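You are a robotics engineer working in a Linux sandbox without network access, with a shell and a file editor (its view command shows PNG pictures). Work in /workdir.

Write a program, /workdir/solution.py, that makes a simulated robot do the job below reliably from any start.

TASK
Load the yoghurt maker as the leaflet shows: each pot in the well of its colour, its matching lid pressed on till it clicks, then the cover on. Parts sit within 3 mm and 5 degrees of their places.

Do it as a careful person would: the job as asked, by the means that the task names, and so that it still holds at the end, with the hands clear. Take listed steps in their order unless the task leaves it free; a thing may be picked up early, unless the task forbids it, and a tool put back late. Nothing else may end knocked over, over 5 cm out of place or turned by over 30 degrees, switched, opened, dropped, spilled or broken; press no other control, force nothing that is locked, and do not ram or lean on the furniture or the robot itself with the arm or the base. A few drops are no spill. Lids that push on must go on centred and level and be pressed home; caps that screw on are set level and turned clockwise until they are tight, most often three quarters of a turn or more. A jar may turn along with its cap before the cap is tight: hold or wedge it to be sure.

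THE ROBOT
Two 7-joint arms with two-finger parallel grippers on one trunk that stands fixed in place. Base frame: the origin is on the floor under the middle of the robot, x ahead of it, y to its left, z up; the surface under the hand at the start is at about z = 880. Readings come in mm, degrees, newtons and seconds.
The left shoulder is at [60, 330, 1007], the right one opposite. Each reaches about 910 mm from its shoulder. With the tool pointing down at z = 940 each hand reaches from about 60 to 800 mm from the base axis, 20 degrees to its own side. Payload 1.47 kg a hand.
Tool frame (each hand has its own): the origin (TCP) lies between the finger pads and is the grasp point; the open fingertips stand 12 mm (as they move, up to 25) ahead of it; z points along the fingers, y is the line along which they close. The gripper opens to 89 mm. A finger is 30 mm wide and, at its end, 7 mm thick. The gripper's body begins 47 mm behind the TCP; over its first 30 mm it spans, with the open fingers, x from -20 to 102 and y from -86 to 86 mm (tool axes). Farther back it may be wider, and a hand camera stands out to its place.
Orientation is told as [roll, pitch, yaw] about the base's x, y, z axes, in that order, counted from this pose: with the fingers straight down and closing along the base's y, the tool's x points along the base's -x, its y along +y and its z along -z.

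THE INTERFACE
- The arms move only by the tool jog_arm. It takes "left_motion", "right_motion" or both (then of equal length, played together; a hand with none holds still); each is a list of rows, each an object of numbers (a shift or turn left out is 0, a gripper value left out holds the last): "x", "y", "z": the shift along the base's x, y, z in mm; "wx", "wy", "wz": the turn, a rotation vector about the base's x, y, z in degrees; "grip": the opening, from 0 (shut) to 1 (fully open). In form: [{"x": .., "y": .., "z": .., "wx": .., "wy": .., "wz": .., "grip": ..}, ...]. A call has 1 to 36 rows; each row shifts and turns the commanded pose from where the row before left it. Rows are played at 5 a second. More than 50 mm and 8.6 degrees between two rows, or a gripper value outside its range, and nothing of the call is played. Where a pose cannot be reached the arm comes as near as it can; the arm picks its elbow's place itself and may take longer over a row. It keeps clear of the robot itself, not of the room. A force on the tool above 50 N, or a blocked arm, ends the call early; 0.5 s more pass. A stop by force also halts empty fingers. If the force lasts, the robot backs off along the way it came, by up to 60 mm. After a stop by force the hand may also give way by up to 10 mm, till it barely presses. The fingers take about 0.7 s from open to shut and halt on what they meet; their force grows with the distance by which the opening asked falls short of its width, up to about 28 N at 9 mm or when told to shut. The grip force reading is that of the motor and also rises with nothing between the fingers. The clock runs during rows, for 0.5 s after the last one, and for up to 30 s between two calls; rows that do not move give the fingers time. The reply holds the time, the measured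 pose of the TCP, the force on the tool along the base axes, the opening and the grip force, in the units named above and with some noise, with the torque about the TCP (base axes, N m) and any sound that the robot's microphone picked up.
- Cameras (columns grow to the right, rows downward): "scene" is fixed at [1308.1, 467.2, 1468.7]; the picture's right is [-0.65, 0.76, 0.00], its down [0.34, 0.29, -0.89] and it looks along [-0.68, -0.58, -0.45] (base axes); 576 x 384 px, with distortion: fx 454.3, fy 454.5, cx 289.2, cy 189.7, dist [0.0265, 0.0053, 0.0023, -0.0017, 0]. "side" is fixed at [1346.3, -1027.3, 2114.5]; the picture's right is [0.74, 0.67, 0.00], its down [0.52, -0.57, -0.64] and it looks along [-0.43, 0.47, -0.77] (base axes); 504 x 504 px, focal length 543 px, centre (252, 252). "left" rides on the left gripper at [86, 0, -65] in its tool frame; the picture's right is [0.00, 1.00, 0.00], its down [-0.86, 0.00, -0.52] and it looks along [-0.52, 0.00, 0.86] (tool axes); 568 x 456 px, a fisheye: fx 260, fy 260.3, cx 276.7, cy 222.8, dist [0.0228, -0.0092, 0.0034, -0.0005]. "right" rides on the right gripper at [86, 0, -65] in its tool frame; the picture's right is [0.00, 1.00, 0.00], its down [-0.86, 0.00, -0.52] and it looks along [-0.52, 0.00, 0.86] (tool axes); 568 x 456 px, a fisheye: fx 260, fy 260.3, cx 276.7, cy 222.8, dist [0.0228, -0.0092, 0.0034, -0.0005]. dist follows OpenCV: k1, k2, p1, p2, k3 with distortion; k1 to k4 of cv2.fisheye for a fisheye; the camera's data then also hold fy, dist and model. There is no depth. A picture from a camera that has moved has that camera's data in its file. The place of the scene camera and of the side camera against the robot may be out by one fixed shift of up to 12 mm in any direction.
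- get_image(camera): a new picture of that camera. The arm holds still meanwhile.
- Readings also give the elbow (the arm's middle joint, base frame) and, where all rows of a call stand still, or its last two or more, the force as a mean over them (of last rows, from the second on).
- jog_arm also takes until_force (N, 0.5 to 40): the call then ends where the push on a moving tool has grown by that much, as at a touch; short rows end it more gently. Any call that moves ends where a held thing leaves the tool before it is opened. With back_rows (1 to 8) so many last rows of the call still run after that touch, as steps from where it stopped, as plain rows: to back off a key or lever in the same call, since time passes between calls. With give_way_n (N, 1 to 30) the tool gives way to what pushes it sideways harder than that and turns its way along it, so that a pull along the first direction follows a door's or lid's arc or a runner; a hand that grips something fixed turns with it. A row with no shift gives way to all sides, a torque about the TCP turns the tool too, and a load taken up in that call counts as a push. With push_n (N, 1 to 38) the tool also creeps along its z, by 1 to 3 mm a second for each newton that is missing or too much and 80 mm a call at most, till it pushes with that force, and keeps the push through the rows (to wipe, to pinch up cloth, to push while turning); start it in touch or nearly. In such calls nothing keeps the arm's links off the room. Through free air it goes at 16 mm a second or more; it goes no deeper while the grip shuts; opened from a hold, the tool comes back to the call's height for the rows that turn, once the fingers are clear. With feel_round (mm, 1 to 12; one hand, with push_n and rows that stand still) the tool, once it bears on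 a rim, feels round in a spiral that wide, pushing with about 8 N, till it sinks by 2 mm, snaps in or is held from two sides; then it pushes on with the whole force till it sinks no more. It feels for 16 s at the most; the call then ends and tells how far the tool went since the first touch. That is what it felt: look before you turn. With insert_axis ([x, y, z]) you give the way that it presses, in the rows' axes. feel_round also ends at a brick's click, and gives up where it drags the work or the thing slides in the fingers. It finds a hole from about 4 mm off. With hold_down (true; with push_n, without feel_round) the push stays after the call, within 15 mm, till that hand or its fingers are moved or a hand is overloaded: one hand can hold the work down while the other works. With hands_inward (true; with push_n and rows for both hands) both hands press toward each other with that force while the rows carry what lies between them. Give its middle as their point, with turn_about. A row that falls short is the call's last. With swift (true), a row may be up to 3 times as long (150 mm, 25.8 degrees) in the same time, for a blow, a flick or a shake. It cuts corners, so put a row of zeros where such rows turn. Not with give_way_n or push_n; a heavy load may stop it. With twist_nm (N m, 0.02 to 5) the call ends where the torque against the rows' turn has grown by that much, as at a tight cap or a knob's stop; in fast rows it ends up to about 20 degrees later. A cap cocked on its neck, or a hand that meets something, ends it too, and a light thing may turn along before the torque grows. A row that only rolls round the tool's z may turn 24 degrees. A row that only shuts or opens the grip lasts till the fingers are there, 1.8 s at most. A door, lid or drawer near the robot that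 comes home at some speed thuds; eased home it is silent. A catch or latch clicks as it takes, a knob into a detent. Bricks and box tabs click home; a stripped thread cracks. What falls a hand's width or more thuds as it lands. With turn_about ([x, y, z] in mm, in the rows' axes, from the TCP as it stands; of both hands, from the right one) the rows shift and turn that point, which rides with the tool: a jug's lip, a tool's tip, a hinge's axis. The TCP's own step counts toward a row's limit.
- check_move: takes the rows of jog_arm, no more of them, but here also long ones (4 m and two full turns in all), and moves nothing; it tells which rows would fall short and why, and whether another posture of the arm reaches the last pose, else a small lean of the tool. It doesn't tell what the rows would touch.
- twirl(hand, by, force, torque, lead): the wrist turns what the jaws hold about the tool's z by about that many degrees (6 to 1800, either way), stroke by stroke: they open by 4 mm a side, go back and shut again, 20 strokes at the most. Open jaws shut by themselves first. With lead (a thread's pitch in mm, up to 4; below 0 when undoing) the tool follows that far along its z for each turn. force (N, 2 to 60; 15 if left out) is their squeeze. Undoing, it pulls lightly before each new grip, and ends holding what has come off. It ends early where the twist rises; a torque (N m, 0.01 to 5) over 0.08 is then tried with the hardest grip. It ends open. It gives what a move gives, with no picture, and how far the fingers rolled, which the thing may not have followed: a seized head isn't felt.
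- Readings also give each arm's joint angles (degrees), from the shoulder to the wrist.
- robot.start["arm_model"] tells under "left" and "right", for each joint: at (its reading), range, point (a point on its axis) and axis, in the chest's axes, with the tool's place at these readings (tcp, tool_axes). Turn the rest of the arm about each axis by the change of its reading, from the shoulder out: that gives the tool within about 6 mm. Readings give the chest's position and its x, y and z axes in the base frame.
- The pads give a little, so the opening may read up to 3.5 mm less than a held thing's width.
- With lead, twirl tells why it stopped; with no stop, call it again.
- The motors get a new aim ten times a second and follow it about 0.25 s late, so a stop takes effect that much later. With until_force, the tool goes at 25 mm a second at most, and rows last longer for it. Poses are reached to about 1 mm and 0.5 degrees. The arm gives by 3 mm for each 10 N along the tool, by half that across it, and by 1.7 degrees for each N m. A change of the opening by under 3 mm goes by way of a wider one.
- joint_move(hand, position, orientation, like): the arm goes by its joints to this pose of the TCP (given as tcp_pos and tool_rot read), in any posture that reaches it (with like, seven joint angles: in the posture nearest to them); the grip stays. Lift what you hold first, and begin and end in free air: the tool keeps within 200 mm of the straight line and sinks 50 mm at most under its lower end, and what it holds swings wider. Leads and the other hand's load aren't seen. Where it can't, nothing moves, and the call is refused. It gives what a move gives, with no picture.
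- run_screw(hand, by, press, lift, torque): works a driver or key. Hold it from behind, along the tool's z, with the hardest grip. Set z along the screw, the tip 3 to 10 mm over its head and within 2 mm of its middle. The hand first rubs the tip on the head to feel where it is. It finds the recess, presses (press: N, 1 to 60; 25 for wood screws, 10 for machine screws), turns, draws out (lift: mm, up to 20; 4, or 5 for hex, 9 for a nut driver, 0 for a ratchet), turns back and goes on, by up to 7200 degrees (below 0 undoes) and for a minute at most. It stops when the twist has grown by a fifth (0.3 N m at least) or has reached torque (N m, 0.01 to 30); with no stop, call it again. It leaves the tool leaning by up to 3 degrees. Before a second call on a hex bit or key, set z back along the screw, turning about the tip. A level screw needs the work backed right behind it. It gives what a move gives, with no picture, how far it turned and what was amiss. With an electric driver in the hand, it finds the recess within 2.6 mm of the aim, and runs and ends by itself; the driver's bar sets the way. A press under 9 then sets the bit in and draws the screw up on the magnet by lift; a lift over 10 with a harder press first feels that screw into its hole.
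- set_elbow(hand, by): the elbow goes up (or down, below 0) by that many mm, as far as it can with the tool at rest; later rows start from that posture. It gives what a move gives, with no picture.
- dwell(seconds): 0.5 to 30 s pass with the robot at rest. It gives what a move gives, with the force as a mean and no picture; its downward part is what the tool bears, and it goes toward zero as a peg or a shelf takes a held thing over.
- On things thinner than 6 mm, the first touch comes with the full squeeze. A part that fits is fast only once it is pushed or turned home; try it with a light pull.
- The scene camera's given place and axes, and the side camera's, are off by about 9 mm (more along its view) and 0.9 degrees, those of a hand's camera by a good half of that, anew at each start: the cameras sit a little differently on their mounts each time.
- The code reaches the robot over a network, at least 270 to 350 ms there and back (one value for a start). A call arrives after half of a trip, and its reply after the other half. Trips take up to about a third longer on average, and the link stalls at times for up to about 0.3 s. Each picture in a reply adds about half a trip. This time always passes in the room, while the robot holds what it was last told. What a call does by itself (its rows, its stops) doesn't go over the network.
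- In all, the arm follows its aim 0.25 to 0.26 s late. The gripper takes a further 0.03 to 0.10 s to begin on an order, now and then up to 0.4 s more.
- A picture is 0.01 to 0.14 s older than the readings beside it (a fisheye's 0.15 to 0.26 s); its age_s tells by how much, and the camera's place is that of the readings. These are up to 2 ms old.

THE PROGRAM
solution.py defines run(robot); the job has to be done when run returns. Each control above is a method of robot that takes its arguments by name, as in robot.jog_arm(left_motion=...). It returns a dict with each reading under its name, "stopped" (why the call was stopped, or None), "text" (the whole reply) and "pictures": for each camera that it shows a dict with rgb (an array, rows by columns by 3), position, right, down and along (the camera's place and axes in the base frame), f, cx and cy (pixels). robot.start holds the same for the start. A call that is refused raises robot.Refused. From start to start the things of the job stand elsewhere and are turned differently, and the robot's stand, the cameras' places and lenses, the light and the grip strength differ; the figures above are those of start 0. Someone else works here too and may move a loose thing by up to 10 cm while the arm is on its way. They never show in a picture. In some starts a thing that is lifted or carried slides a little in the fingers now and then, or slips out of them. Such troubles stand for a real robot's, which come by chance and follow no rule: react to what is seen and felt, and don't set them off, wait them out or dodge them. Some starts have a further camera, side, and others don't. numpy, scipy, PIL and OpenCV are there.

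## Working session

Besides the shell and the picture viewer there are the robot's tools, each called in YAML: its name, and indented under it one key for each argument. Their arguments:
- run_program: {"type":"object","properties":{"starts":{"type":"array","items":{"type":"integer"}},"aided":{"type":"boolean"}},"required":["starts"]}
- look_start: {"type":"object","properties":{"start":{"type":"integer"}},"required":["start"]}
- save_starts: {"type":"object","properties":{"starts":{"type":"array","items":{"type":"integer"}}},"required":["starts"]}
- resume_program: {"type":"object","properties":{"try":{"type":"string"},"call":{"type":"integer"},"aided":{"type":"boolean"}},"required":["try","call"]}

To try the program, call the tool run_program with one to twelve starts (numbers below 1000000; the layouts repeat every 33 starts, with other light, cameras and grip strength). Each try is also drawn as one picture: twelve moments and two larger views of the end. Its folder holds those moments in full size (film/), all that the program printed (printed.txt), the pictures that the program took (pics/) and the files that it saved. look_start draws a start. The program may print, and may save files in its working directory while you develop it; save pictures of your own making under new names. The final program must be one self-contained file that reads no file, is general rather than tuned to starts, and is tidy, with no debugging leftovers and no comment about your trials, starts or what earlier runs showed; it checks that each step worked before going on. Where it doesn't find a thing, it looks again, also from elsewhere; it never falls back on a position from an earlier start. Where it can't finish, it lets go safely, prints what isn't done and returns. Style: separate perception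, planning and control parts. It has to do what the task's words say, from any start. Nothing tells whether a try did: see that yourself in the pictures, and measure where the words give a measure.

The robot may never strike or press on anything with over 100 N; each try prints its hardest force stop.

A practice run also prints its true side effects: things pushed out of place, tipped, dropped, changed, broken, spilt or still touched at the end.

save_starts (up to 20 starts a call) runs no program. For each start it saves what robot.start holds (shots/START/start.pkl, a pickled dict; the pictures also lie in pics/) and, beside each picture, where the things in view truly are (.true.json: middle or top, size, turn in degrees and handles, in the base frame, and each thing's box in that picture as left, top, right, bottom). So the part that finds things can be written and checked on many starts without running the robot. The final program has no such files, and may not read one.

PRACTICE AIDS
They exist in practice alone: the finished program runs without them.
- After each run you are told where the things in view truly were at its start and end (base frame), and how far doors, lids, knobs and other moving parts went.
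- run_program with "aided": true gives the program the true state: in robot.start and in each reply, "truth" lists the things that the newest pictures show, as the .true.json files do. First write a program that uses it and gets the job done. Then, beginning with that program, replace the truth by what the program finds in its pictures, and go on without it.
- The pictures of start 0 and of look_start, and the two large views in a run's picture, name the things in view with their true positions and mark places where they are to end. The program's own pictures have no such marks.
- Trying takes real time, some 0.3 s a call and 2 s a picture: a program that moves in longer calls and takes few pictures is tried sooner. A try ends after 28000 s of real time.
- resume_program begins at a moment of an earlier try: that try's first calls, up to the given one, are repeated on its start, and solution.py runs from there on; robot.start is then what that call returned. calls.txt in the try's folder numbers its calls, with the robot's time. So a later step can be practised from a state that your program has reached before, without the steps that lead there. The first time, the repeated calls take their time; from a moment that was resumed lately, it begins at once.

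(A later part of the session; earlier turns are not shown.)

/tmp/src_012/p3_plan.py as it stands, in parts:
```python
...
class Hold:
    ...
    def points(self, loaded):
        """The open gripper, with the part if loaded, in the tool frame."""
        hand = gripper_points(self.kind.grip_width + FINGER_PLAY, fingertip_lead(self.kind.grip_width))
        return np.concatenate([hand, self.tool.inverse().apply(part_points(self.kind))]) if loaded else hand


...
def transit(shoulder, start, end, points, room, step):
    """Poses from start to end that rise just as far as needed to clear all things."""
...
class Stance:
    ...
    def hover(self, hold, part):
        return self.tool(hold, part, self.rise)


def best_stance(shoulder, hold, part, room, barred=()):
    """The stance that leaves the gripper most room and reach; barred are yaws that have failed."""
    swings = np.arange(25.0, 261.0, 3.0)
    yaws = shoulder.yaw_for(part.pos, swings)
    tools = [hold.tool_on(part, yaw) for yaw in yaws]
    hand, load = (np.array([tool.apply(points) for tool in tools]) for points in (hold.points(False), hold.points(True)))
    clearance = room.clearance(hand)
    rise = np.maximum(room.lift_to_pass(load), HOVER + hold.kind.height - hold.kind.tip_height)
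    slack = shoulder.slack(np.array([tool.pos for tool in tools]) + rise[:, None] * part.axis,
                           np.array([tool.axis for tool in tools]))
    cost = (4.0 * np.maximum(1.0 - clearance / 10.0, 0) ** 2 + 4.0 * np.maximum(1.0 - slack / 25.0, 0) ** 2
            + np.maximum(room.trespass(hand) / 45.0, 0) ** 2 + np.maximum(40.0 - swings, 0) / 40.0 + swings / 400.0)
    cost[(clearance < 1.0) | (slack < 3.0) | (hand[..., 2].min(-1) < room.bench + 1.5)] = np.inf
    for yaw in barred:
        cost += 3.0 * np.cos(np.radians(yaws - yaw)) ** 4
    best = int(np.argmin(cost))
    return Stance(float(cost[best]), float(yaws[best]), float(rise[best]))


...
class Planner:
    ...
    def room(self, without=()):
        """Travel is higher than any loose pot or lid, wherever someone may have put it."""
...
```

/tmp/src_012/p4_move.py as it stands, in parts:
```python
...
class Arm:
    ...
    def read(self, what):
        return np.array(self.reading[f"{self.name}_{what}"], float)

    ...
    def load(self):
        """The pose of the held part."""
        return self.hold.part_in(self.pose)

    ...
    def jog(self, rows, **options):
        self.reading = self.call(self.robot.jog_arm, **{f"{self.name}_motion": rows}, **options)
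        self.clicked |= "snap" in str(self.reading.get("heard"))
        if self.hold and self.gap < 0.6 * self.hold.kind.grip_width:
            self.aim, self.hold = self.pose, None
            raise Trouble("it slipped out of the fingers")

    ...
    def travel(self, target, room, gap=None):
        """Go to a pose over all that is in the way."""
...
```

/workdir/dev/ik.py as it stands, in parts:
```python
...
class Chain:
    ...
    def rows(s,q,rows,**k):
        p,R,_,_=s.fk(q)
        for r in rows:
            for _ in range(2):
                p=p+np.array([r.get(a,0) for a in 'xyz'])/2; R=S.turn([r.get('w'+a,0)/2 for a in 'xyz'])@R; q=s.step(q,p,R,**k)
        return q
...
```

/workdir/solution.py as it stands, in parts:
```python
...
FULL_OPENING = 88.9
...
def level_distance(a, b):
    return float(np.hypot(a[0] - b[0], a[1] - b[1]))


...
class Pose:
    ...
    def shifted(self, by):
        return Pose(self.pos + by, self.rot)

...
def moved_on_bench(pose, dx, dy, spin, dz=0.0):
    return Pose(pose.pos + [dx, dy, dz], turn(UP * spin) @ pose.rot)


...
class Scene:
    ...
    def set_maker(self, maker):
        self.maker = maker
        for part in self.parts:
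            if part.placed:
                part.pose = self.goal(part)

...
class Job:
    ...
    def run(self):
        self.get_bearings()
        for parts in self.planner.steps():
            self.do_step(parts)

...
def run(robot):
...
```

```bash
cd /workdir; python3 - <<'E'
def sub(f,a,b,n=1):
    s=open(f).read(); assert s.count(a)>=1,(f,a); open(f,'w').write(s.replace(a,b))
sub('src/p4_move.py','''        if self.hold and self.gap < 0.6 * self.hold.kind.grip_width:
''','''        if self.hold and (self.gap < 0.6 * self.hold.kind.grip_width or self.read("gripper_force") < 7.0):
''')
sub('src/p3_plan.py','''    cost[(clearance < 1.0) | (slack < 3.0) | (hand[..., 2].min(-1) < room.bench + 1.5)] = np.inf
''','''    lowest = hand[..., 2].min(-1)
    cost[(clearance < 1.0) | (slack < 3.0) | (lowest < min(room.bench + 1.5, lowest.max() - 1.0))] = np.inf
''')
E
cat > dev/faults.py <<'E'

# ---- deliberate faults, to exercise the recovery code
import os as _os, re as _re
_FAULTS = {
 0: {'yellow pot': 'hover', 'brown pot': 'offset', 'red lid': 'hover', 'white lid': 'offset', 'cover': 'hover'},
 1: {'red pot': 'mid', 'blue pot': 'belief', 'yellow lid': 'mid', 'green lid': 'near30', 'cover': 'mid'},
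 2: {'white pot': 'near8', 'yellow lid': 'near8', 'blue lid': 'near15', 'cover': 'lift'},
 3: {'green pot': 'hover', 'red lid': 'centre', 'cover': 'near15'},
 4: {'brown pot': 'lift', 'white lid': 'near50', 'brown lid': 'hover', 'cover': 'offset'},
 5: {'yellow pot': 'near30'},
 6: {'yellow pot': 'centre', 'blue lid': 'centre'},
 7: {'green pot': 'near15', 'red lid': 'belief', 'green lid': 'near70', 'cover': 'near50'},
}
def _inject():
    m = _re.search(r'start(\d+)', _os.getcwd()); faults = dict(_FAULTS[int(m[1]) % 8 if m else 0]); print('faults', faults)
    place, seat, count = Job.place, Job.seat, {}
    def drop(arm):
        hold, arm.hold = arm.hold, None
        arm.jog([{'grip': (hold.kind.grip_width + 8) / FULL_OPENING}]); arm.hold = hold
        arm.jog([{'grip': 0.0}])
    def faulty_place(job, arm, part):
        f = faults.get(str(part), '')
        if f and f != 'offset':
            del faults[str(part)]; room, goal = job.planner.room(without=[part]), job.scene.goal(part)
            if f == 'belief':
                job.scene.set_maker(moved_on_bench(job.scene.maker, 30, 25, 10)); return place(job, arm, part)
            if f != 'lift':
                end = best_stance(arm.shoulder, arm.hold, goal, room).hover(arm.hold, goal)
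                back = (arm.load.pos - goal.pos) * [1, 1, 0]; d = np.linalg.norm(back)
                path = transit(arm.shoulder, arm.aim, end, arm.hold.points(True), room, 4.0)
                want = {'hover': 0, 'mid': max(d * 0.7, min(d, 200)), 'centre': 0}.get(f) if not f.startswith('near') else float(f[4:])
                target = min(path, key=lambda p: abs(level_distance(p.pos, end.pos) - want))
                if f == 'centre': target = end.shifted((job.scene.maker.pos - goal.pos) * [.9, .9, 0])
                arm.travel(target, room)
            print('drop', part, f, (arm.load.pos - goal.pos).round()); drop(arm)
        place(job, arm, part)
    def faulty_seat(job, arm, part, stance, goal, feel):
        if faults.get(str(part)) == 'offset':
            goal = goal.shifted([3.0, 2.5, 0.0]); count[part] = count.get(part, 0) + 1
            if count[part] == 2: del faults[str(part)]
        return seat(job, arm, part, stance, goal, feel)
    Job.place, Job.seat = faulty_place, faulty_seat
_inject()
E
cat > dev/mk.sh <<'E'
#!/bin/bash
cd /workdir
case "$1" in
final) cat src/p*.py > solution.py;;
faults) cat src/p*.py dev/rec.py dev/faults.py > solution.py;;
*) cat src/p*.py dev/rec.py > solution.py;;
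esac
python3 -m py_compile solution.py && rm -rf __pycache__; python3 -m pyflakes solution.py 2>/dev/null; wc -l solution.py
E
dev/mk.sh faults; grep -n "cwd\|runs/" runs/013_start49/printed.txt | head; ls runs/013_start49
```

```text
1535 solution.py
calls.txt
film
film.png
fits.pkl
fits.txt
log.pkl
pics
printed.txt
solution.py
```

```bash
cd /workdir; python3 - <<'E'
s=open('dev/faults.py').read()
s=s.replace("""    m = _re.search(r'start(\\d+)', _os.getcwd()); faults = dict(_FAULTS[int(m[1]) % 8 if m else 0]); print('faults', faults)
""","""    for i in range(99):
        try: _os.mkdir(f'/tmp/fault_{i}'); break
        except FileExistsError: pass
    faults = dict(_FAULTS[i % len(_FAULTS)]); print('faults', faults)
""").replace("_inject()\n","_inject()\n").replace("\n_inject()\n","\n_run2 = run\ndef run(robot):\n    _inject(); _run2(robot)\n")
open('dev/faults.py','w').write(s)
E
rm -rf /tmp/fault_*; dev/mk.sh faults; tail -5 solution.py
```

```text
1540 solution.py
        return seat(job, arm, part, stance, goal, feel)
    Job.place, Job.seat = faulty_place, faulty_seat
_run2 = run
def run(robot):
    _inject(); _run2(robot)
```

run_program:
  starts: [58,59,60,61,62,63,64,65]
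  aided: true

```text
start 58: the program ran to its end; ended at 1364 s after 584 calls; force stops 0; side effects: none; picture: runs/014_start58/film.png
truly, at the start (base frame, mm): yoghurt maker middle [609.0, -192.0, 905.0], turned -94.0 degrees; plain yoghurt pot middle [699.0, 154.0, 925.0], turned 113.0 degrees; strawberry yoghurt pot middle [610.0, 175.0, 925.0], turned -65.0 degrees; lemon yoghurt pot middle [697.0, 261.0, 925.0], turned -110.0 degrees; pistachio yoghurt pot middle [610.0, 261.0, 925.0], turned -74.0 degrees; blueberry yoghurt pot middle [681.0, -8.0, 925.0], turned 157.0 degrees; chocolate yoghurt pot middle [373.0, 109.0, 916.0], turned -35.0 degrees; yoghurt maker cover middle [532.0, -457.0, 927.0], turned -2.0 degrees; white pot lid middle [523.0, 261.0, 897.0], turned 90.0 degrees; red pot lid middle [433.0, -73.0, 888.0], turned 80.0 degrees; yellow pot lid middle [547.0, -11.0, 897.0], turned 55.0 degrees; green pot lid middle [523.0, 175.0, 897.0], turned 90.0 degrees; blue pot lid middle [610.0, 89.0, 897.0], turned 90.0 degrees; brown pot lid middle [523.0, 89.0, 897.0], turned 90.0 degrees; yoghurt pot board middle [610.0, 132.0, 884.0], turned -90.0 degrees; lever middle [662.0, 420.0, 1069.0], turned to 0.1 degrees (shut 0.0, open 85.0)
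truly, at the end (base frame, mm): yoghurt maker middle [609.0, -192.0, 905.0], turned -94.0 degrees; plain yoghurt pot middle [607.0, -263.0, 940.0], turned -54.0 degrees; strawberry yoghurt pot middle [672.0, -231.0, 940.0], turned 179.0 degrees; lemon yoghurt pot middle [676.0, -160.0, 940.0], turned 170.0 degrees; pistachio yoghurt pot middle [616.0, -121.0, 940.0], turned 148.0 degrees; blueberry yoghurt pot middle [552.0, -152.0, 940.0], turned 137.0 degrees; chocolate yoghurt pot middle [548.0, -225.0, 940.0], turned -99.0 degrees; yoghurt maker cover middle [612.0, -192.0, 971.0], turned 26.0 degrees; white pot lid middle [607.0, -263.0, 975.0], turned -179.0 degrees; red pot lid middle [672.0, -231.0, 973.0], turned -46.0 degrees; yellow pot lid middle [676.0, -160.0, 973.0], turned 10.0 degrees; green pot lid middle [616.0, -121.0, 973.0], turned 68.0 degrees; blue pot lid middle [552.0, -152.0, 973.0], turned -20.0 degrees; brown pot lid middle [548.0, -225.0, 973.0], turned 35.0 degrees; lever middle [662.0, 420.0, 1069.0], turned to 0.1 degrees (shut 0.0, open 85.0); walnut middle [507.0, 552.0, 903.0], turned -54.0 degrees
truly, parts that move: lever turns from 0 (shut) to 85 (open) degrees: 0.1 at the start, 0.1 to 0.1 on the way, 0.1 at the end; switch turns from -7 (shut) to 7 (open) degrees: -7 at the start, -7 to -7 on the way, -7 at the end; second upper bench drawer from the left slides from 0 (shut) to 405 (open) mm: 0 at the start, 0 to 0 on the way, 0 at the end; sandwich press switch turns from -7 (shut) to 7 (open) degrees: -7 at the start, -7 to -7 on the way, -7 at the end; reamer turns from 0 (shut) to 90 (open) degrees: 0 at the start, 0 to 0 on the way, 0 at the end; third upper bench drawer from the left slides from 0 (shut) to 405 (open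) mm: 0 at the start, 0 to 0 on the way, 0 at the end
faults {'yellow pot': 'hover', 'brown pot': 'offset', 'red lid': 'hover', 'white lid': 'offset', 'cover': 'hover'}
drop yellow pot hover [ 0. -0. 68.]
yellow pot: it slipped out of the fingers; looking again
white pot: it slipped out of the fingers; looking again
green pot: it slipped out of the fingers; looking again
drop red lid hover [ 0.  1. 24.]
red lid: it slipped out of the fingers; looking again
drop cover hover [ 2.  2. 68.]
cover: it slipped out of the fingers; looking again
The yoghurt maker is loaded and covered.
real 2935 cpu 527 MB 334

start 59: the program ran to its end; ended at 724 s after 296 calls; force stops 0; side effects: none; picture: runs/014_start59/film.png
truly, at the start (base frame, mm): yoghurt maker middle [605.0, -230.0, 905.0], turned -90.0 degrees; plain yoghurt pot middle [500.0, -66.0, 925.0], turned 128.0 degrees; strawberry yoghurt pot middle [308.0, 154.0, 916.0], turned -55.0 degrees; lemon yoghurt pot middle [697.0, 211.0, 925.0], turned -110.0 degrees; pistachio yoghurt pot middle [608.0, 242.0, 925.0], turned -51.0 degrees; blueberry yoghurt pot middle [697.0, -47.0, 925.0], turned -83.0 degrees; chocolate yoghurt pot middle [697.0, 125.0, 925.0], turned -101.0 degrees; yoghurt maker cover middle [491.0, -493.0, 927.0], turned 80.0 degrees; white pot lid middle [523.0, 211.0, 897.0], turned 90.0 degrees; red pot lid middle [409.0, 174.0, 888.0], turned -49.0 degrees; yellow pot lid middle [610.0, -47.0, 897.0], turned 90.0 degrees; green pot lid middle [523.0, 125.0, 897.0], turned 90.0 degrees; blue pot lid middle [577.0, 47.0, 897.0], turned 107.0 degrees; brown pot lid middle [407.0, -58.0, 888.0], turned 178.0 degrees; lever middle [662.0, 370.0, 1069.0], turned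 to 0.1 degrees (shut 0.0, open 85.0); yoghurt pot board middle [610.0, 82.0, 884.0], turned -90.0 degrees
truly, at the end (base frame, mm): yoghurt maker middle [605.0, -230.0, 905.0], turned -90.0 degrees; plain yoghurt pot middle [612.0, -314.0, 947.0], turned 32.0 degrees; strawberry yoghurt pot middle [670.0, -266.0, 940.0], turned -124.0 degrees; lemon yoghurt pot middle [672.0, -194.0, 940.0], turned 173.0 degrees; pistachio yoghurt pot middle [608.0, 242.0, 925.0], turned -51.0 degrees; blueberry yoghurt pot middle [697.0, -47.0, 925.0], turned -83.0 degrees; chocolate yoghurt pot middle [697.0, 125.0, 925.0], turned -101.0 degrees; yoghurt maker cover middle [491.0, -493.0, 927.0], turned 80.0 degrees; white pot lid middle [523.0, 211.0, 897.0], turned 90.0 degrees; red pot lid middle [409.0, 174.0, 888.0], turned -49.0 degrees; yellow pot lid middle [610.0, -47.0, 897.0], turned 90.0 degrees; green pot lid middle [523.0, 125.0, 897.0], turned 90.0 degrees; blue pot lid middle [577.0, 47.0, 897.0], turned 107.0 degrees; brown pot lid middle [407.0, -58.0, 888.0], turned 178.0 degrees; walnut middle [507.0, 502.0, 903.0], turned -54.0 degrees; nut bowl middle [520.0, 510.0, 901.0], turned 90.0 degrees
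truly, parts that move: lever turns from 0 (shut) to 85 (open) degrees: 0.1 at the start, 0.1 to 0.1 on the way, 0.1 at the end; switch turns from -7 (shut) to 7 (open) degrees: -7 at the start, -7 to -7 on the way, -7 at the end; second upper bench drawer from the left slides from 0 (shut) to 405 (open) mm: 0 at the start, 0 to 0 on the way, 0 at the end; sandwich press switch turns from -7 (shut) to 7 (open) degrees: -7 at the start, -7 to -7 on the way, -7 at the end; third upper bench drawer from the left slides from 0 (shut) to 405 (open) mm: 0 at the start, 0 to 0 on the way, 0 at the end; reamer turns from 0 (shut) to 90 (open) degrees: 0 at the start, 0 to 0 on the way, 0 at the end
faults {'white pot': 'near8', 'yellow lid': 'near8', 'blue lid': 'near15', 'cover': 'lift'}
drop white pot near8 [-2.  8. 67.]
white pot: it slipped out of the fingers; looking again
Stopped: the white pot is lost or cannot be gripped where it is.
Not in place: white pot, brown pot, blue pot, green pot, yellow lid, red lid, white lid, brown lid, blue lid, green lid, cover.
real 1934 cpu 445 MB 307

start 60: the program ran to its end; ended at 1266 s after 555 calls; force stops 0; side effects: none; picture: runs/014_start60/film.png
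truly, at the start (base frame, mm): yoghurt maker middle [636.0, -180.0, 905.0], turned -88.0 degrees; plain yoghurt pot middle [733.0, 84.0, 925.0], turned -170.0 degrees; strawberry yoghurt pot middle [660.0, 175.0, 925.0], turned -65.0 degrees; lemon yoghurt pot middle [745.0, 219.0, 925.0], turned 5.0 degrees; pistachio yoghurt pot middle [653.0, 272.0, 925.0], turned 12.0 degrees; blueberry yoghurt pot middle [747.0, 3.0, 925.0], turned -83.0 degrees; chocolate yoghurt pot middle [433.0, 152.0, 916.0], turned 131.0 degrees; yoghurt maker cover middle [657.0, -444.0, 927.0], turned -88.0 degrees; white pot lid middle [573.0, 261.0, 897.0], turned 90.0 degrees; red pot lid middle [430.0, -3.0, 888.0], turned 129.0 degrees; yellow pot lid middle [660.0, 3.0, 897.0], turned 90.0 degrees; green pot lid middle [573.0, 175.0, 897.0], turned 90.0 degrees; blue pot lid middle [660.0, 89.0, 897.0], turned 90.0 degrees; brown pot lid middle [572.0, 30.0, 897.0], turned -93.0 degrees
truly, at the end (base frame, mm): yoghurt maker middle [636.0, -180.0, 905.0], turned -88.0 degrees; plain yoghurt pot middle [642.0, -253.0, 940.0], turned -64.0 degrees; strawberry yoghurt pot middle [703.0, -214.0, 940.0], turned -154.0 degrees; lemon yoghurt pot middle [700.0, -142.0, 940.0], turned 67.0 degrees; pistachio yoghurt pot middle [635.0, -108.0, 940.0], turned -96.0 degrees; blueberry yoghurt pot middle [576.0, -146.0, 940.0], turned -110.0 degrees; chocolate yoghurt pot middle [579.0, -218.0, 940.0], turned 73.0 degrees; yoghurt maker cover middle [657.0, -444.0, 927.0], turned -88.0 degrees; white pot lid middle [642.0, -253.0, 973.0], turned 161.0 degrees; red pot lid middle [703.0, -214.0, 973.0], turned -2.0 degrees; yellow pot lid middle [700.0, -142.0, 973.0], turned 83.0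 degrees; green pot lid middle [635.0, -108.0, 973.0], turned 66.0 degrees; blue pot lid middle [632.0, -179.0, 932.0], turned 124.0 degrees; brown pot lid middle [579.0, -218.0, 973.0], turned -126.0 degrees; walnut middle [557.0, 552.0, 903.0], turned -54.0 degrees; nut bowl middle [570.0, 560.0, 901.0], turned 90.0 degrees
truly, parts that move: switch turns from -7 (shut) to 7 (open) degrees: -7 at the start, -7 to -7 on the way, -7 at the end; third upper bench drawer from the left slides from 0 (shut) to 405 (open) mm: 0 at the start, 0 to 0 on the way, 0 at the end; lever turns from 0 (shut) to 85 (open) degrees: 0.1 at the start, 0.1 to 0.1 on the way, 0.1 at the end; second upper bench drawer from the left slides from 0 (shut) to 405 (open) mm: 0 at the start, 0 to 0 on the way, 0 at the end; sandwich press switch turns from -7 (shut) to 7 (open) degrees: -7 at the start, -7 to -7 on the way, -7 at the end; second lower bench drawer from the left slides from 0 (shut) to 405 (open) mm: 0 at the start, 0 to 0 on the way, 0 at the end; reamer turns from 0 (shut) to 90 (open) degrees: 0 at the start, 0 to 0 on the way, 0 at the end
faults {'yellow pot': 'centre', 'blue lid': 'centre'}
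yellow pot: the fingers did not get round it; looking again
drop yellow pot centre [-55. -37.  67.]
yellow pot: it slipped out of the fingers; looking again
white lid: it slipped out of the fingers; looking again
drop blue lid centre [ 55. -31.  24.]
blue lid: it slipped out of the fingers; looking again
Stopped: the blue lid is lost or cannot be gripped where it is.
Not in place: blue lid, cover.
real 2561 cpu 434 MB 313

start 61: the program ran to its end; ended at 1169 s after 474 calls; force stops 0; side effects: none; picture: runs/014_start61/film.png
truly, at the start (base frame, mm): yoghurt maker middle [605.0, -230.0, 905.0], turned -90.0 degrees; plain yoghurt pot middle [697.0, 39.0, 925.0], turned -92.0 degrees; strawberry yoghurt pot middle [521.0, 141.0, 925.0], turned -70.0 degrees; lemon yoghurt pot middle [697.0, 211.0, 925.0], turned -110.0 degrees; pistachio yoghurt pot middle [538.0, 244.0, 925.0], turned 177.0 degrees; blueberry yoghurt pot middle [697.0, -47.0, 925.0], turned -83.0 degrees; chocolate yoghurt pot middle [697.0, 125.0, 925.0], turned -101.0 degrees; yoghurt maker cover middle [542.0, -474.0, 927.0], turned -3.0 degrees; white pot lid middle [382.0, 159.0, 888.0], turned -104.0 degrees; red pot lid middle [523.0, -47.0, 897.0], turned 90.0 degrees; yellow pot lid middle [606.0, -66.0, 897.0], turned -7.0 degrees; green pot lid middle [425.0, -182.0, 888.0], turned 77.0 degrees; blue pot lid middle [610.0, 39.0, 897.0], turned 90.0 degrees; brown pot lid middle [465.0, 34.0, 894.0], turned -108.0 degrees; lever middle [662.0, 370.0, 1069.0], turned to 0.1 degrees (shut 0.0, open 85.0); yoghurt pot board middle [610.0, 82.0, 884.0], turned -90.0 degrees
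truly, at the end (base frame, mm): yoghurt maker middle [605.0, -230.0, 905.0], turned -90.0 degrees; plain yoghurt pot middle [607.0, -302.0, 940.0], turned 16.0 degrees; strawberry yoghurt pot middle [670.0, -266.0, 940.0], turned -125.0 degrees; lemon yoghurt pot middle [671.0, -194.0, 940.0], turned 163.0 degrees; pistachio yoghurt pot middle [612.0, -171.0, 946.0], turned 124.0 degrees; blueberry yoghurt pot middle [546.0, -193.0, 940.0], turned -102.0 degrees; chocolate yoghurt pot middle [546.0, -265.0, 940.0], turned 167.0 degrees; yoghurt maker cover middle [542.0, -474.0, 927.0], turned -3.0 degrees; white pot lid middle [382.0, 159.0, 888.0], turned -104.0 degrees; red pot lid middle [523.0, -47.0, 897.0], turned 90.0 degrees; yellow pot lid middle [606.0, -66.0, 897.0], turned -7.0 degrees; green pot lid middle [425.0, -182.0, 888.0], turned 77.0 degrees; blue pot lid middle [610.0, 39.0, 897.0], turned 90.0 degrees; brown pot lid middle [465.0, 34.0, 894.0], turned -107.0 degrees; walnut middle [508.0, 502.0, 903.0], turned -54.0 degrees; nut bowl middle [520.0, 510.0, 901.0], turned 90.0 degrees
truly, parts that move: lever turns from 0 (shut) to 85 (open) degrees: 0.1 at the start, 0.1 to 0.1 on the way, 0.1 at the end; switch turns from -7 (shut) to 7 (open) degrees: -7 at the start, -7 to -7 on the way, -7 at the end; sandwich press switch turns from -7 (shut) to 7 (open) degrees: -7 at the start, -7 to -7 on the way, -7 at the end; reamer turns from 0 (shut) to 90 (open) degrees: 0 at the start, 0 to 0 on the way, 0 at the end
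faults {'green pot': 'near15', 'red lid': 'belief', 'green lid': 'near70', 'cover': 'near50'}
green pot: the fingers did not get round it; looking again
drop green pot near15 [-13.  10.  67.]
green pot: it slipped out of the fingers; looking again
blue pot: it slipped out of the fingers; looking again
Stopped: the green pot is lost or cannot be gripped where it is.
Not in place: green pot, yellow lid, red lid, white lid, brown lid, blue lid, green lid, cover.
real 2638 cpu 593 MB 311

start 62: the program ran to its end; ended at 992 s after 439 calls; force stops 0; side effects: none; picture: runs/014_start62/film.png
truly, at the start (base frame, mm): yoghurt maker middle [618.0, -233.0, 905.0], turned -90.0 degrees; plain yoghurt pot middle [684.0, -20.0, 925.0], turned 173.0 degrees; strawberry yoghurt pot middle [610.0, 125.0, 925.0], turned -65.0 degrees; lemon yoghurt pot middle [697.0, 211.0, 925.0], turned -110.0 degrees; pistachio yoghurt pot middle [610.0, 211.0, 925.0], turned -74.0 degrees; blueberry yoghurt pot middle [412.0, -96.0, 916.0], turned -175.0 degrees; chocolate yoghurt pot middle [697.0, 125.0, 925.0], turned -101.0 degrees; yoghurt maker cover middle [607.0, -479.0, 927.0], turned -92.0 degrees; white pot lid middle [470.0, 239.0, 894.0], turned -169.0 degrees; red pot lid middle [523.0, -47.0, 897.0], turned 90.0 degrees; yellow pot lid middle [610.0, -47.0, 897.0], turned 90.0 degrees; green pot lid middle [388.0, 20.0, 888.0], turned 56.0 degrees; blue pot lid middle [610.0, 39.0, 897.0], turned 90.0 degrees; brown pot lid middle [523.0, 39.0, 897.0], turned 90.0 degrees; yoghurt pot board middle [610.0, 82.0, 884.0], turned -90.0 degrees; lever middle [662.0, 370.0, 1069.0], turned to 0.1 degrees (shut 0.0, open 85.0)
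truly, at the end (base frame, mm): yoghurt maker middle [618.0, -233.0, 905.0], turned -90.0 degrees; plain yoghurt pot middle [622.0, -305.0, 940.0], turned 143.0 degrees; strawberry yoghurt pot middle [684.0, -269.0, 940.0], turned -164.0 degrees; lemon yoghurt pot middle [683.0, -197.0, 940.0], turned 164.0 degrees; pistachio yoghurt pot middle [620.0, -161.0, 940.0], turned 166.0 degrees; blueberry yoghurt pot middle [559.0, -197.0, 940.0], turned 82.0 degrees; chocolate yoghurt pot middle [558.0, -270.0, 940.0], turned 167.0 degrees; yoghurt maker cover middle [607.0, -479.0, 927.0], turned -92.0 degrees; white pot lid middle [622.0, -305.0, 973.0], turned 72.0 degrees; red pot lid middle [627.0, -236.0, 932.0], turned -9.0 degrees; yellow pot lid middle [683.0, -197.0, 973.0], turned 80.0 degrees; green pot lid middle [388.0, 20.0, 888.0], turned 56.0 degrees; blue pot lid middle [610.0, 39.0, 897.0], turned 90.0 degrees; brown pot lid middle [523.0, 39.0, 897.0], turned 90.0 degrees; walnut middle [507.0, 502.0, 903.0], turned -54.0 degrees; nut bowl middle [520.0, 510.0, 901.0], turned 90.0 degrees
truly, parts that move: lever turns from 0 (shut) to 85 (open) degrees: 0.1 at the start, 0.1 to 0.1 on the way, 0.1 at the end; switch turns from -7 (shut) to 7 (open) degrees: -7 at the start, -7 to -7 on the way, -7 at the end; second upper bench drawer from the left slides from 0 (shut) to 405 (open) mm: 0 at the start, 0 to 0 on the way, 0 at the end; sandwich press switch turns from -7 (shut) to 7 (open) degrees: -7 at the start, -7 to -7 on the way, -7 at the end; third upper bench drawer from the left slides from 0 (shut) to 405 (open) mm: 0 at the start, 0 to 0 on the way, 0 at the end; reamer turns from 0 (shut) to 90 (open) degrees: 0 at the start, 0 to 0 on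 the way, 0 at the end
faults {'green pot': 'hover', 'red lid': 'centre', 'cover': 'near15'}
white pot: it slipped out of the fingers; looking again
drop green pot hover [-1. -1. 68.]
green pot: it slipped out of the fingers; looking again
drop red lid centre [-57.  32.  26.]
red lid: it slipped out of the fingers; looking again
Stopped: the red lid is lost or cannot be gripped where it is.
Not in place: red lid, brown lid, blue lid, green lid, cover.
real 2230 cpu 368 MB 308

start 63: the program ran to its end; ended at 725 s after 301 calls; force stops 0; side effects: none; picture: runs/014_start63/film.png
truly, at the start (base frame, mm): yoghurt maker middle [605.0, -280.0, 905.0], turned -90.0 degrees; plain yoghurt pot middle [697.0, -11.0, 925.0], turned -92.0 degrees; strawberry yoghurt pot middle [401.0, 150.0, 916.0], turned 136.0 degrees; lemon yoghurt pot middle [697.0, 161.0, 925.0], turned -110.0 degrees; pistachio yoghurt pot middle [610.0, 161.0, 925.0], turned -74.0 degrees; blueberry yoghurt pot middle [354.0, -53.0, 916.0], turned -39.0 degrees; chocolate yoghurt pot middle [688.0, -99.0, 925.0], turned -121.0 degrees; yoghurt maker cover middle [597.0, -545.0, 927.0], turned -97.0 degrees; white pot lid middle [523.0, 161.0, 897.0], turned 90.0 degrees; red pot lid middle [467.0, -114.0, 895.0], turned -106.0 degrees; yellow pot lid middle [604.0, -121.0, 897.0], turned 4.0 degrees; green pot lid middle [523.0, 75.0, 897.0], turned 90.0 degrees; blue pot lid middle [610.0, -11.0, 897.0], turned 90.0 degrees; brown pot lid middle [523.0, -11.0, 897.0], turned 90.0 degrees; lever middle [662.0, 320.0, 1069.0], turned to 0.1 degrees (shut 0.0, open 85.0); yoghurt pot board middle [610.0, 32.0, 884.0], turned -90.0 degrees
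truly, at the end (base frame, mm): yoghurt maker middle [605.0, -280.0, 905.0], turned -90.0 degrees; plain yoghurt pot middle [609.0, -352.0, 940.0], turned -115.0 degrees; strawberry yoghurt pot middle [407.0, -13.0, 908.0], turned 52.0 degrees; lemon yoghurt pot middle [671.0, -243.0, 940.0], turned 160.0 degrees; pistachio yoghurt pot middle [610.0, 161.0, 925.0], turned -74.0 degrees; blueberry yoghurt pot middle [354.0, -53.0, 916.0], turned -39.0 degrees; chocolate yoghurt pot middle [688.0, -99.0, 925.0], turned -121.0 degrees; yoghurt maker cover middle [597.0, -545.0, 927.0], turned -97.0 degrees; white pot lid middle [523.0, 161.0, 897.0], turned 90.0 degrees; red pot lid middle [467.0, -114.0, 895.0], turned -106.0 degrees; yellow pot lid middle [604.0, -121.0, 897.0], turned 4.0 degrees; green pot lid middle [523.0, 75.0, 897.0], turned 90.0 degrees; blue pot lid middle [610.0, -11.0, 897.0], turned 90.0 degrees; brown pot lid middle [523.0, -11.0, 897.0], turned 90.0 degrees; walnut middle [507.0, 452.0, 903.0], turned -54.0 degrees; nut bowl middle [520.0, 460.0, 901.0], turned 90.0 degrees
truly, parts that move: lever turns from 0 (shut) to 85 (open) degrees: 0.1 at the start, 0.1 to 0.1 on the way, 0.1 at the end; switch turns from -7 (shut) to 7 (open) degrees: -7 at the start, -7 to -7 on the way, -7 at the end; vent key slides from 0 (shut) to 2 (open) mm: -0 at the start, -0 to -0 on the way, -0 at the end; second upper bench drawer from the left slides from 0 (shut) to 405 (open) mm: 0 at the start, 0 to 0 on the way, 0 at the end; sandwich press switch turns from -7 (shut) to 7 (open) degrees: -7 at the start, -7 to -7 on the way, -7 at the end; second lower bench drawer from the left slides from 0 (shut) to 405 (open) mm: 0 at the start, 0 to 0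 on the way, 0 at the end; third upper bench drawer from the left slides from 0 (shut) to 405 (open) mm: 0 at the start, 0 to 0 on the way, 0 at the end
faults {'red pot': 'mid', 'blue pot': 'belief', 'yellow lid': 'mid', 'green lid': 'near30', 'cover': 'mid'}
drop red pot mid [-187.  324.   74.]
red pot: it slipped out of the fingers; looking again
Stopped: the red pot is lost or cannot be gripped where it is.
Not in place: red pot, brown pot, blue pot, green pot, yellow lid, red lid, white lid, brown lid, blue lid, green lid, cover.
real 1956 cpu 458 MB 306

start 64: the program ran to its end; ended at 885 s after 389 calls; force stops 0; side effects: none; picture: runs/014_start64/film.png
truly, at the start (base frame, mm): yoghurt maker middle [605.0, -280.0, 905.0], turned -90.0 degrees; plain yoghurt pot middle [676.0, 6.0, 925.0], turned -88.0 degrees; strawberry yoghurt pot middle [583.0, 86.0, 925.0], turned -61.0 degrees; lemon yoghurt pot middle [665.0, 177.0, 925.0], turned -106.0 degrees; pistachio yoghurt pot middle [578.0, 171.0, 925.0], turned -70.0 degrees; blueberry yoghurt pot middle [682.0, -80.0, 925.0], turned -79.0 degrees; chocolate yoghurt pot middle [670.0, 91.0, 925.0], turned -97.0 degrees; yoghurt maker cover middle [617.0, -527.0, 927.0], turned -93.0 degrees; white pot lid middle [453.0, -101.0, 894.0], turned -74.0 degrees; red pot lid middle [561.0, -110.0, 897.0], turned -98.0 degrees; yellow pot lid middle [435.0, -260.0, 888.0], turned 80.0 degrees; green pot lid middle [436.0, 73.0, 894.0], turned 115.0 degrees; blue pot lid middle [589.0, 0.0, 897.0], turned 94.0 degrees; brown pot lid middle [502.0, -6.0, 897.0], turned 94.0 degrees; lever middle [662.0, 320.0, 1069.0], turned to 0.1 degrees (shut 0.0, open 85.0); yoghurt pot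 board middle [586.0, 43.0, 884.0], turned -86.0 degrees
truly, at the end (base frame, mm): yoghurt maker middle [605.0, -280.0, 905.0], turned -90.0 degrees; plain yoghurt pot middle [609.0, -352.0, 940.0], turned 11.0 degrees; strawberry yoghurt pot middle [671.0, -315.0, 940.0], turned 31.0 degrees; lemon yoghurt pot middle [671.0, -243.0, 940.0], turned 160.0 degrees; pistachio yoghurt pot middle [609.0, -207.0, 940.0], turned -176.0 degrees; blueberry yoghurt pot middle [546.0, -243.0, 940.0], turned -169.0 degrees; chocolate yoghurt pot middle [546.0, -316.0, 940.0], turned 177.0 degrees; yoghurt maker cover middle [608.0, -280.0, 971.0], turned -69.0 degrees; white pot lid middle [609.0, -352.0, 973.0], turned 137.0 degrees; red pot lid middle [671.0, -315.0, 973.0], turned 158.0 degrees; yellow pot lid middle [671.0, -243.0, 973.0], turned 62.0 degrees; green pot lid middle [609.0, -207.0, 973.0], turned -64.0 degrees; blue pot lid middle [546.0, -243.0, 973.0], turned -9.0 degrees; brown pot lid middle [546.0, -315.0, 973.0], turned 47.0 degrees; nut bowl middle [520.0, 460.0, 901.0], turned 90.0 degrees; walnut middle [534.0, 453.0, 903.0], turned 62.0 degrees
truly, parts that move: lever turns from 0 (shut) to 85 (open) degrees: 0.1 at the start, 0.1 to 0.1 on the way, 0.1 at the end; switch turns from -7 (shut) to 7 (open) degrees: -7 at the start, -7 to -7 on the way, -7 at the end; vent key slides from 0 (shut) to 2 (open) mm: -0 at the start, -0 to -0 on the way, -0 at the end; second upper bench drawer from the left slides from 0 (shut) to 405 (open) mm: 0 at the start, 0 to 0 on the way, 0 at the end; sandwich press switch turns from -7 (shut) to 7 (open) degrees: -7 at the start, -7 to -7 on the way, -7 at the end; reamer turns from 0 (shut) to 90 (open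) degrees: 0 at the start, 0 to 0 on the way, 0 at the end; third upper bench drawer from the left slides from 0 (shut) to 405 (open) mm: 0 at the start, 0 to 0 on the way, 0 at the end
faults {'yellow pot': 'near30'}
drop yellow pot near30 [-27.  18.  66.]
yellow pot: it slipped out of the fingers; looking again
The yoghurt maker is loaded and covered.
real 1970 cpu 270 MB 305

start 65: the program ran to its end; ended at 831 s after 380 calls; force stops 0; side effects: none; picture: runs/014_start65/film.png
truly, at the start (base frame, mm): yoghurt maker middle [585.0, -235.0, 905.0], turned -92.0 degrees; plain yoghurt pot middle [697.0, 39.0, 925.0], turned -92.0 degrees; strawberry yoghurt pot middle [334.0, -49.0, 916.0], turned 155.0 degrees; lemon yoghurt pot middle [697.0, 211.0, 925.0], turned -110.0 degrees; pistachio yoghurt pot middle [610.0, 211.0, 925.0], turned -74.0 degrees; blueberry yoghurt pot middle [675.0, -60.0, 925.0], turned 175.0 degrees; chocolate yoghurt pot middle [602.0, 125.0, 925.0], turned -76.0 degrees; yoghurt maker cover middle [539.0, -496.0, 927.0], turned 93.0 degrees; white pot lid middle [522.0, 247.0, 897.0], turned -179.0 degrees; red pot lid middle [426.0, -25.0, 888.0], turned -32.0 degrees; yellow pot lid middle [535.0, -57.0, 897.0], turned 156.0 degrees; green pot lid middle [301.0, 110.0, 888.0], turned -83.0 degrees; blue pot lid middle [610.0, 39.0, 897.0], turned 90.0 degrees; brown pot lid middle [519.0, 114.0, 897.0], turned 89.0 degrees; lever middle [662.0, 370.0, 1069.0], turned to 0.1 degrees (shut 0.0, open 85.0); yoghurt pot board middle [610.0, 82.0, 884.0], turned -90.0 degrees
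truly, at the end (base frame, mm): yoghurt maker middle [585.0, -235.0, 905.0], turned -92.0 degrees; plain yoghurt pot middle [586.0, -307.0, 940.0], turned 139.0 degrees; strawberry yoghurt pot middle [649.0, -273.0, 940.0], turned 99.0 degrees; lemon yoghurt pot middle [652.0, -203.0, 940.0], turned -179.0 degrees; pistachio yoghurt pot middle [592.0, -164.0, 940.0], turned -170.0 degrees; blueberry yoghurt pot middle [529.0, -197.0, 940.0], turned 176.0 degrees; chocolate yoghurt pot middle [524.0, -270.0, 940.0], turned -136.0 degrees; yoghurt maker cover middle [539.0, -496.0, 927.0], turned 93.0 degrees; white pot lid middle [601.0, -240.0, 932.0], turned -61.0 degrees; red pot lid middle [649.0, -273.0, 973.0], turned -166.0 degrees; yellow pot lid middle [652.0, -203.0, 973.0], turned 117.0 degrees; green pot lid middle [301.0, 110.0, 888.0], turned -83.0 degrees; blue pot lid middle [610.0, 39.0, 897.0], turned 90.0 degrees; brown pot lid middle [519.0, 114.0, 897.0], turned 89.0 degrees; walnut middle [507.0, 502.0, 903.0], turned -54.0 degrees; nut bowl middle [520.0, 510.0, 901.0], turned 90.0 degrees
truly, parts that move: lever turns from 0 (shut) to 85 (open) degrees: 0.1 at the start, 0.1 to 0.1 on the way, 0.1 at the end; switch turns from -7 (shut) to 7 (open) degrees: -7 at the start, -7 to -7 on the way, -7 at the end; second upper bench drawer from the left slides from 0 (shut) to 405 (open) mm: 0 at the start, 0 to 0 on the way, 0 at the end; sandwich press switch turns from -7 (shut) to 7 (open) degrees: -7 at the start, -7 to -7 on the way, -7 at the end; third upper bench drawer from the left slides from 0 (shut) to 405 (open) mm: 0 at the start, 0 to 0 on the way, 0 at the end; reamer turns from 0 (shut) to 90 (open) degrees: 0 at the start,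 0 to 0 on the way, 0 at the end; second lower bench drawer from the left slides from 0 (shut) to 405 (open) mm: 0 at the start, 0 to 0 on the way, 0 at the end
faults {'brown pot': 'lift', 'white lid': 'near50', 'brown lid': 'hover', 'cover': 'offset'}
drop brown pot lift [ 78. 394.  31.]
brown pot: it slipped out of the fingers; looking again
drop white lid near50 [-37.  37.  26.]
white lid: it slipped out of the fingers; looking again
Stopped: the white lid is lost or cannot be gripped where it is.
Not in place: white lid, brown lid, blue lid, green lid, cover.
real 1815 cpu 235 MB 308
```

```bash
cd /workdir; grep -n "white lid\|brown pot" runs/014_start58/fits.txt | grep "seat\|hand\|sight" | cut -c1-130; n=$(grep "seat white lid" runs/014_start58/fits.txt | head -1 | cut -d' ' -f1); python3 dev/show.py 014_start58 $((n-4)) $((n+12)) | cut -c1-330
```

```text
157:296 sight brown pot OK q 0.78 d [-0.5 -0.2 -0. ] tilt 0.0/0 err [-0.3 -0.1  1.8] col 0.2
158:301  hand brown pot OK q 0.96 d [-0.1 -0.1 -0.2] tilt 0.3/0 err [-0.5  1.   2. ] 
159:303  hand brown pot OK q 0.96 d [ 0.1 -0.2 -0.1] tilt 0.4/0 err [-0.6  0.6  1.8] 
161:306   seat brown pot False off [ 2.9  2.5 17.8] False
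162:309  hand brown pot OK q 0.91 d [-0.  0.  0.] tilt 0.1/0 err [0.  1.1 1.8] 
164:313   seat brown pot True off [0.2 0.6 0.3] False
165:316 sight brown pot OK q 0.83 d [ 0.3  0.9 -0.1] tilt 0.0/0 err [0.3 1.  1.8] col 1.0
222:424 sight white lid OK q 0.73 d [-0.9  1.5 -0. ] tilt 0.0/0 err [-0.6  1.7  1.9] col 0.5
223:429  hand white lid OK q 0.95 d [-0.9 -0.9  0.5] tilt 0.7/0 err [-0.4  0.8  2.5] 
224:431  hand white lid OK q 0.90 d [ 0.1 -0.1 -0. ] tilt 0.5/1 err [2.  0.1 2.3] 
225:436 sight white lid OK q 0.62 d [ 0.4 -0.9 -0. ] tilt 0.0/0 err [1.4 0.1 1.9] col 0.4
227:439 sight white lid OK q 0.83 d [-1.6  0.3  0. ] tilt 0.0/0 err [-0.3  0.4  2. ] col 0.4
228:444  hand white lid OK q 0.93 d [ 0.6  0.1 -0.5] tilt 0.2/1 err [0.3 0.2 1.9] 
229:446  hand white lid OK q 0.93 d [-0.1 -0.2 -0.2] tilt 0.5/0 err [0.3 0.7 2. ] 
231:449   seat white lid False off [ 4.1  2.4 10.6] False
232:452  hand white lid OK q 0.98 d [-0.4 -0.2  0.4] tilt 1.7/2 err [0.1 0.3 1.6] 
234:458   seat white lid True off [ 4.3  1.6 -2.1] False
235:461 sight white lid OK q 0.58 d [-2.5 -0.1  0.1] tilt 0.0/0 err [-2.1 -1.2  0.1] col 0.5
445 1043 r 24 d [ 229.5 -263.4   66. ] p [ 609.  -264.4 1016.4] e [ 0.4 -0.7 -0.3] [-0.1, 0.0, -171.1] F [-0.4, 0.9, -0.2] g 57.4
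446 pic right
447 1046 r 3 d [ 2.9  2.6 -5.3] p [ 612.3 -262.  1011.1] e [ 0.4 -0.2  0. ] [-0.8, 0.1, -171.0] F [0.6, -0.6, 0.1] g 57.4 5.0
448 1047 r 3 d [-1.3  0.1 -6.6] p [ 611.2 -261.4 1004.4] e [ 0.2  0.5 -0.1] [-0.5, 0.3, -171.4] F [0.1, -0.6, 0.4] g 57.4 5.0
449 1049 r 10 d [ -0.2  -0.5 -24.9] p [ 612.1 -262.  1002.1] e [ 1.1 -0.1 22.6] [-0.6, 0.3, -171.4] F [0.3, 1.0, 0.9] g 57.0 7.0 TOUCH
450 1050 r 2 d [ 0.   0.  14.7] p [ 611.5 -261.9 1017.1] e [-0.6  0.1  0.3] [-0.6, 0.3, -171.4] F [-0.4, -0.3, 0.1] g 57.0
451 1052 r 4 d [-4.1 -2.4  0. ] p [ 606.9 -265.1 1016.6] e [-0.5 -0.8 -0.5] [-0.6, 0.3, -170.9] F [0.3, -0.3, -0.1] g 57.0
452 pic right
453 1054 r 3 d [ 2.8  2.2 -5.7] p [ 609.1 -262.6 1010.7] e [-0.6  0.3 -0.2] [-1.5, 1.8, -170.9] F [0.8, -0.5, -0.1] g 57.0 5.0
454 1056 r 3 d [ 1.7  0.4 -6.6] p [ 611.6 -262.4 1005. ] e [ 0.8 -0.2  0.9] [-1.1, 2.0, -171.4] F [0.3, 0.7, -0.2] g 57.0 5.0
455 1058 r 10 d [ -0.8   0.2 -25.9] p [ 612.2 -262.1 1001.9] e [ 1.4  0.1 22.8] [-1.0, 2.2, -171.0] F [0.2, -1.5, 0.1] g 57.0 7.0 TOUCH
456 1062 r 2 d [0. 0. 0.] p [ 609.9 -263.7  995.6] e [-2.3 -1.6 -6.3] [-1.4, 1.6, -170.5] F [0.6, -0.7, 1.3] g 57.0 10.0 4.0 [0.0, 0.0, -1.0] the right tool went since the first touch: [-2.4, -1.6, -5.8] stopped in row 2 (right hand): it sank and bears again, or is held from two sides; the commanded pose is now the measured one
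457 1065 r 11 d [  0.   0. -20.] p [ 610.2 -263.7  995.5] e [ 0.3  0.  19.9] [-1.4, 2.2, -170.5] F [-1.0, 0.1, 1.7] g 57.0 14.0 TOUCH
458 1068 r 11 d [  0.   0. -20.] p [ 612.  -263.3  989. ] e [ 1.8  0.4 13.5] [-1.7, 2.4, -170.5] F [-2.9, -0.2, 18.2] g 57.0 24.0
459 1070 r 1 d [0 0 0] p [ 611.8 -263.4  989.3] e [-0.2 -0.1  0.3] [-1.7, 2.3, -170.5] F [0.0, 0.4, 0.1] g 69.1
460 1072 r 3 d [ 0.   0.  25.3] p [ 610.4 -262.8 1000.3] e [ -1.4   0.6 -14.3] [-1.2, 1.5, -170.5] F [-0.1, 0.5, -0.1] g 69.1
461 pic right
```

```bash
cd /workdir; cat > dev/slips.py <<'E'
import pickle,glob,sys,numpy as np
for f in sorted(sum((glob.glob(f'/workdir/runs/{a}_start*/log.pkl') for a in sys.argv[1:]),[])):
    L=pickle.load(open(f,'rb')); g=None; opened=False
    for n,(nm,k,r) in enumerate(L):
        if nm!='jog_arm': continue
        h='left' if 'left_motion' in k else 'right'; rows=k[h+'_motion']
        if 'grip' in rows[0]:
            g=(n,r['clock'],np.array(r[h+'_tcp_pos']),r[h+'_finger_gap']) if rows[0]['grip']==0 and r[h+'_finger_gap']>20 else None
        elif g and (r[h+'_finger_gap']<20 or r[h+'_gripper_force']<8):
            print(f.split('/')[-2],n,'calls after grip',n-g[0],'t',round(r['clock']-g[1],1),'moved',(np.array(r[h+'_tcp_pos'])-g[2]).round(),'z0',g[2][2],'gap',g[3],r[h+'_finger_gap'],len(rows),(r['stopped'] or '')[:17],r.get('heard')); g=None
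E
python3 dev/slips.py 010 011 012 013 014
```

```text
010_start3 181 calls after grip 1 t 2.5 moved [ 0. -1. 91.] z0 936.7 gap 55.5 0.0 8 stopped in row 8  None
011_start47 138 calls after grip 1 t 4.1 moved [-3.  0. 92.] z0 935.1 gap 55.7 0.0 8 stopped in row 8  None
012_start37 44 calls after grip 1 t 2.5 moved [ 2.  1. 82.] z0 947.7 gap 55.8 0.0 7 stopped in row 7  None
012_start37 139 calls after grip 1 t 2.5 moved [-0. -2. 80.] z0 951.8 gap 55.8 0.1 7 stopped in row 7  None
012_start37 232 calls after grip 1 t 2.6 moved [-1.  2. 53.] z0 946.7 gap 55.4 0.0 5 stopped in row 5  None
012_start41 107 calls after grip 1 t 2.5 moved [-0.  1. 89.] z0 937.6 gap 54.4 0.0 8 stopped in row 8  None
013_start53 48 calls after grip 1 t 3.2 moved [-0.  1. 90.] z0 937.2 gap 55.1 0.0 8 stopped in row 8  None
013_start53 139 calls after grip 1 t 2.8 moved [ 0.  0. 81.] z0 949.3 gap 55.5 0.2 7 stopped in row 7  None
013_start53 168 calls after grip 1 t 2.7 moved [-0. -2. 82.] z0 947.8 gap 55.7 0.0 7 stopped in row 7  None
013_start53 357 calls after grip 3 t 6.1 moved [-224. -236.   36.] z0 915.4 gap 57.4 49.7 13  None
013_start55 63 calls after grip 3 t 6.2 moved [176. -84.  89.] z0 937.3 gap 55.1 0.1 15 stopped in row 9  None
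013_start55 205 calls after grip 1 t 2.3 moved [ 0.  0. 52.] z0 949.5 gap 55.7 0.0 5 stopped in row 5  None
013_start55 303 calls after grip 1 t 1.7 moved [-6. -0. 45.] z0 910.0 gap 56.7 46.0 4  None
014_start58 165 calls after grip 1 t 2.6 moved [ 0. -0. 82.] z0 949.0 gap 55.8 0.0 7 stopped in row 7  None
014_start58 243 calls after grip 1 t 2.6 moved [ 1. -1. 91.] z0 937.8 gap 55.6 44.3 8  None
014_start60 368 calls after grip 3 t 5.4 moved [104. -57.  88.] z0 905.8 gap 57.2 0.0 22 stopped in row 9  None
014_start61 234 calls after grip 1 t 2.8 moved [-0.  1. 83.] z0 947.9 gap 54.7 0.0 7 stopped in row 7  None
014_start62 111 calls after grip 3 t 6.2 moved [ -36. -163.   97.] z0 948.1 gap 55.8 0.0 17 stopped in row 10 None
```

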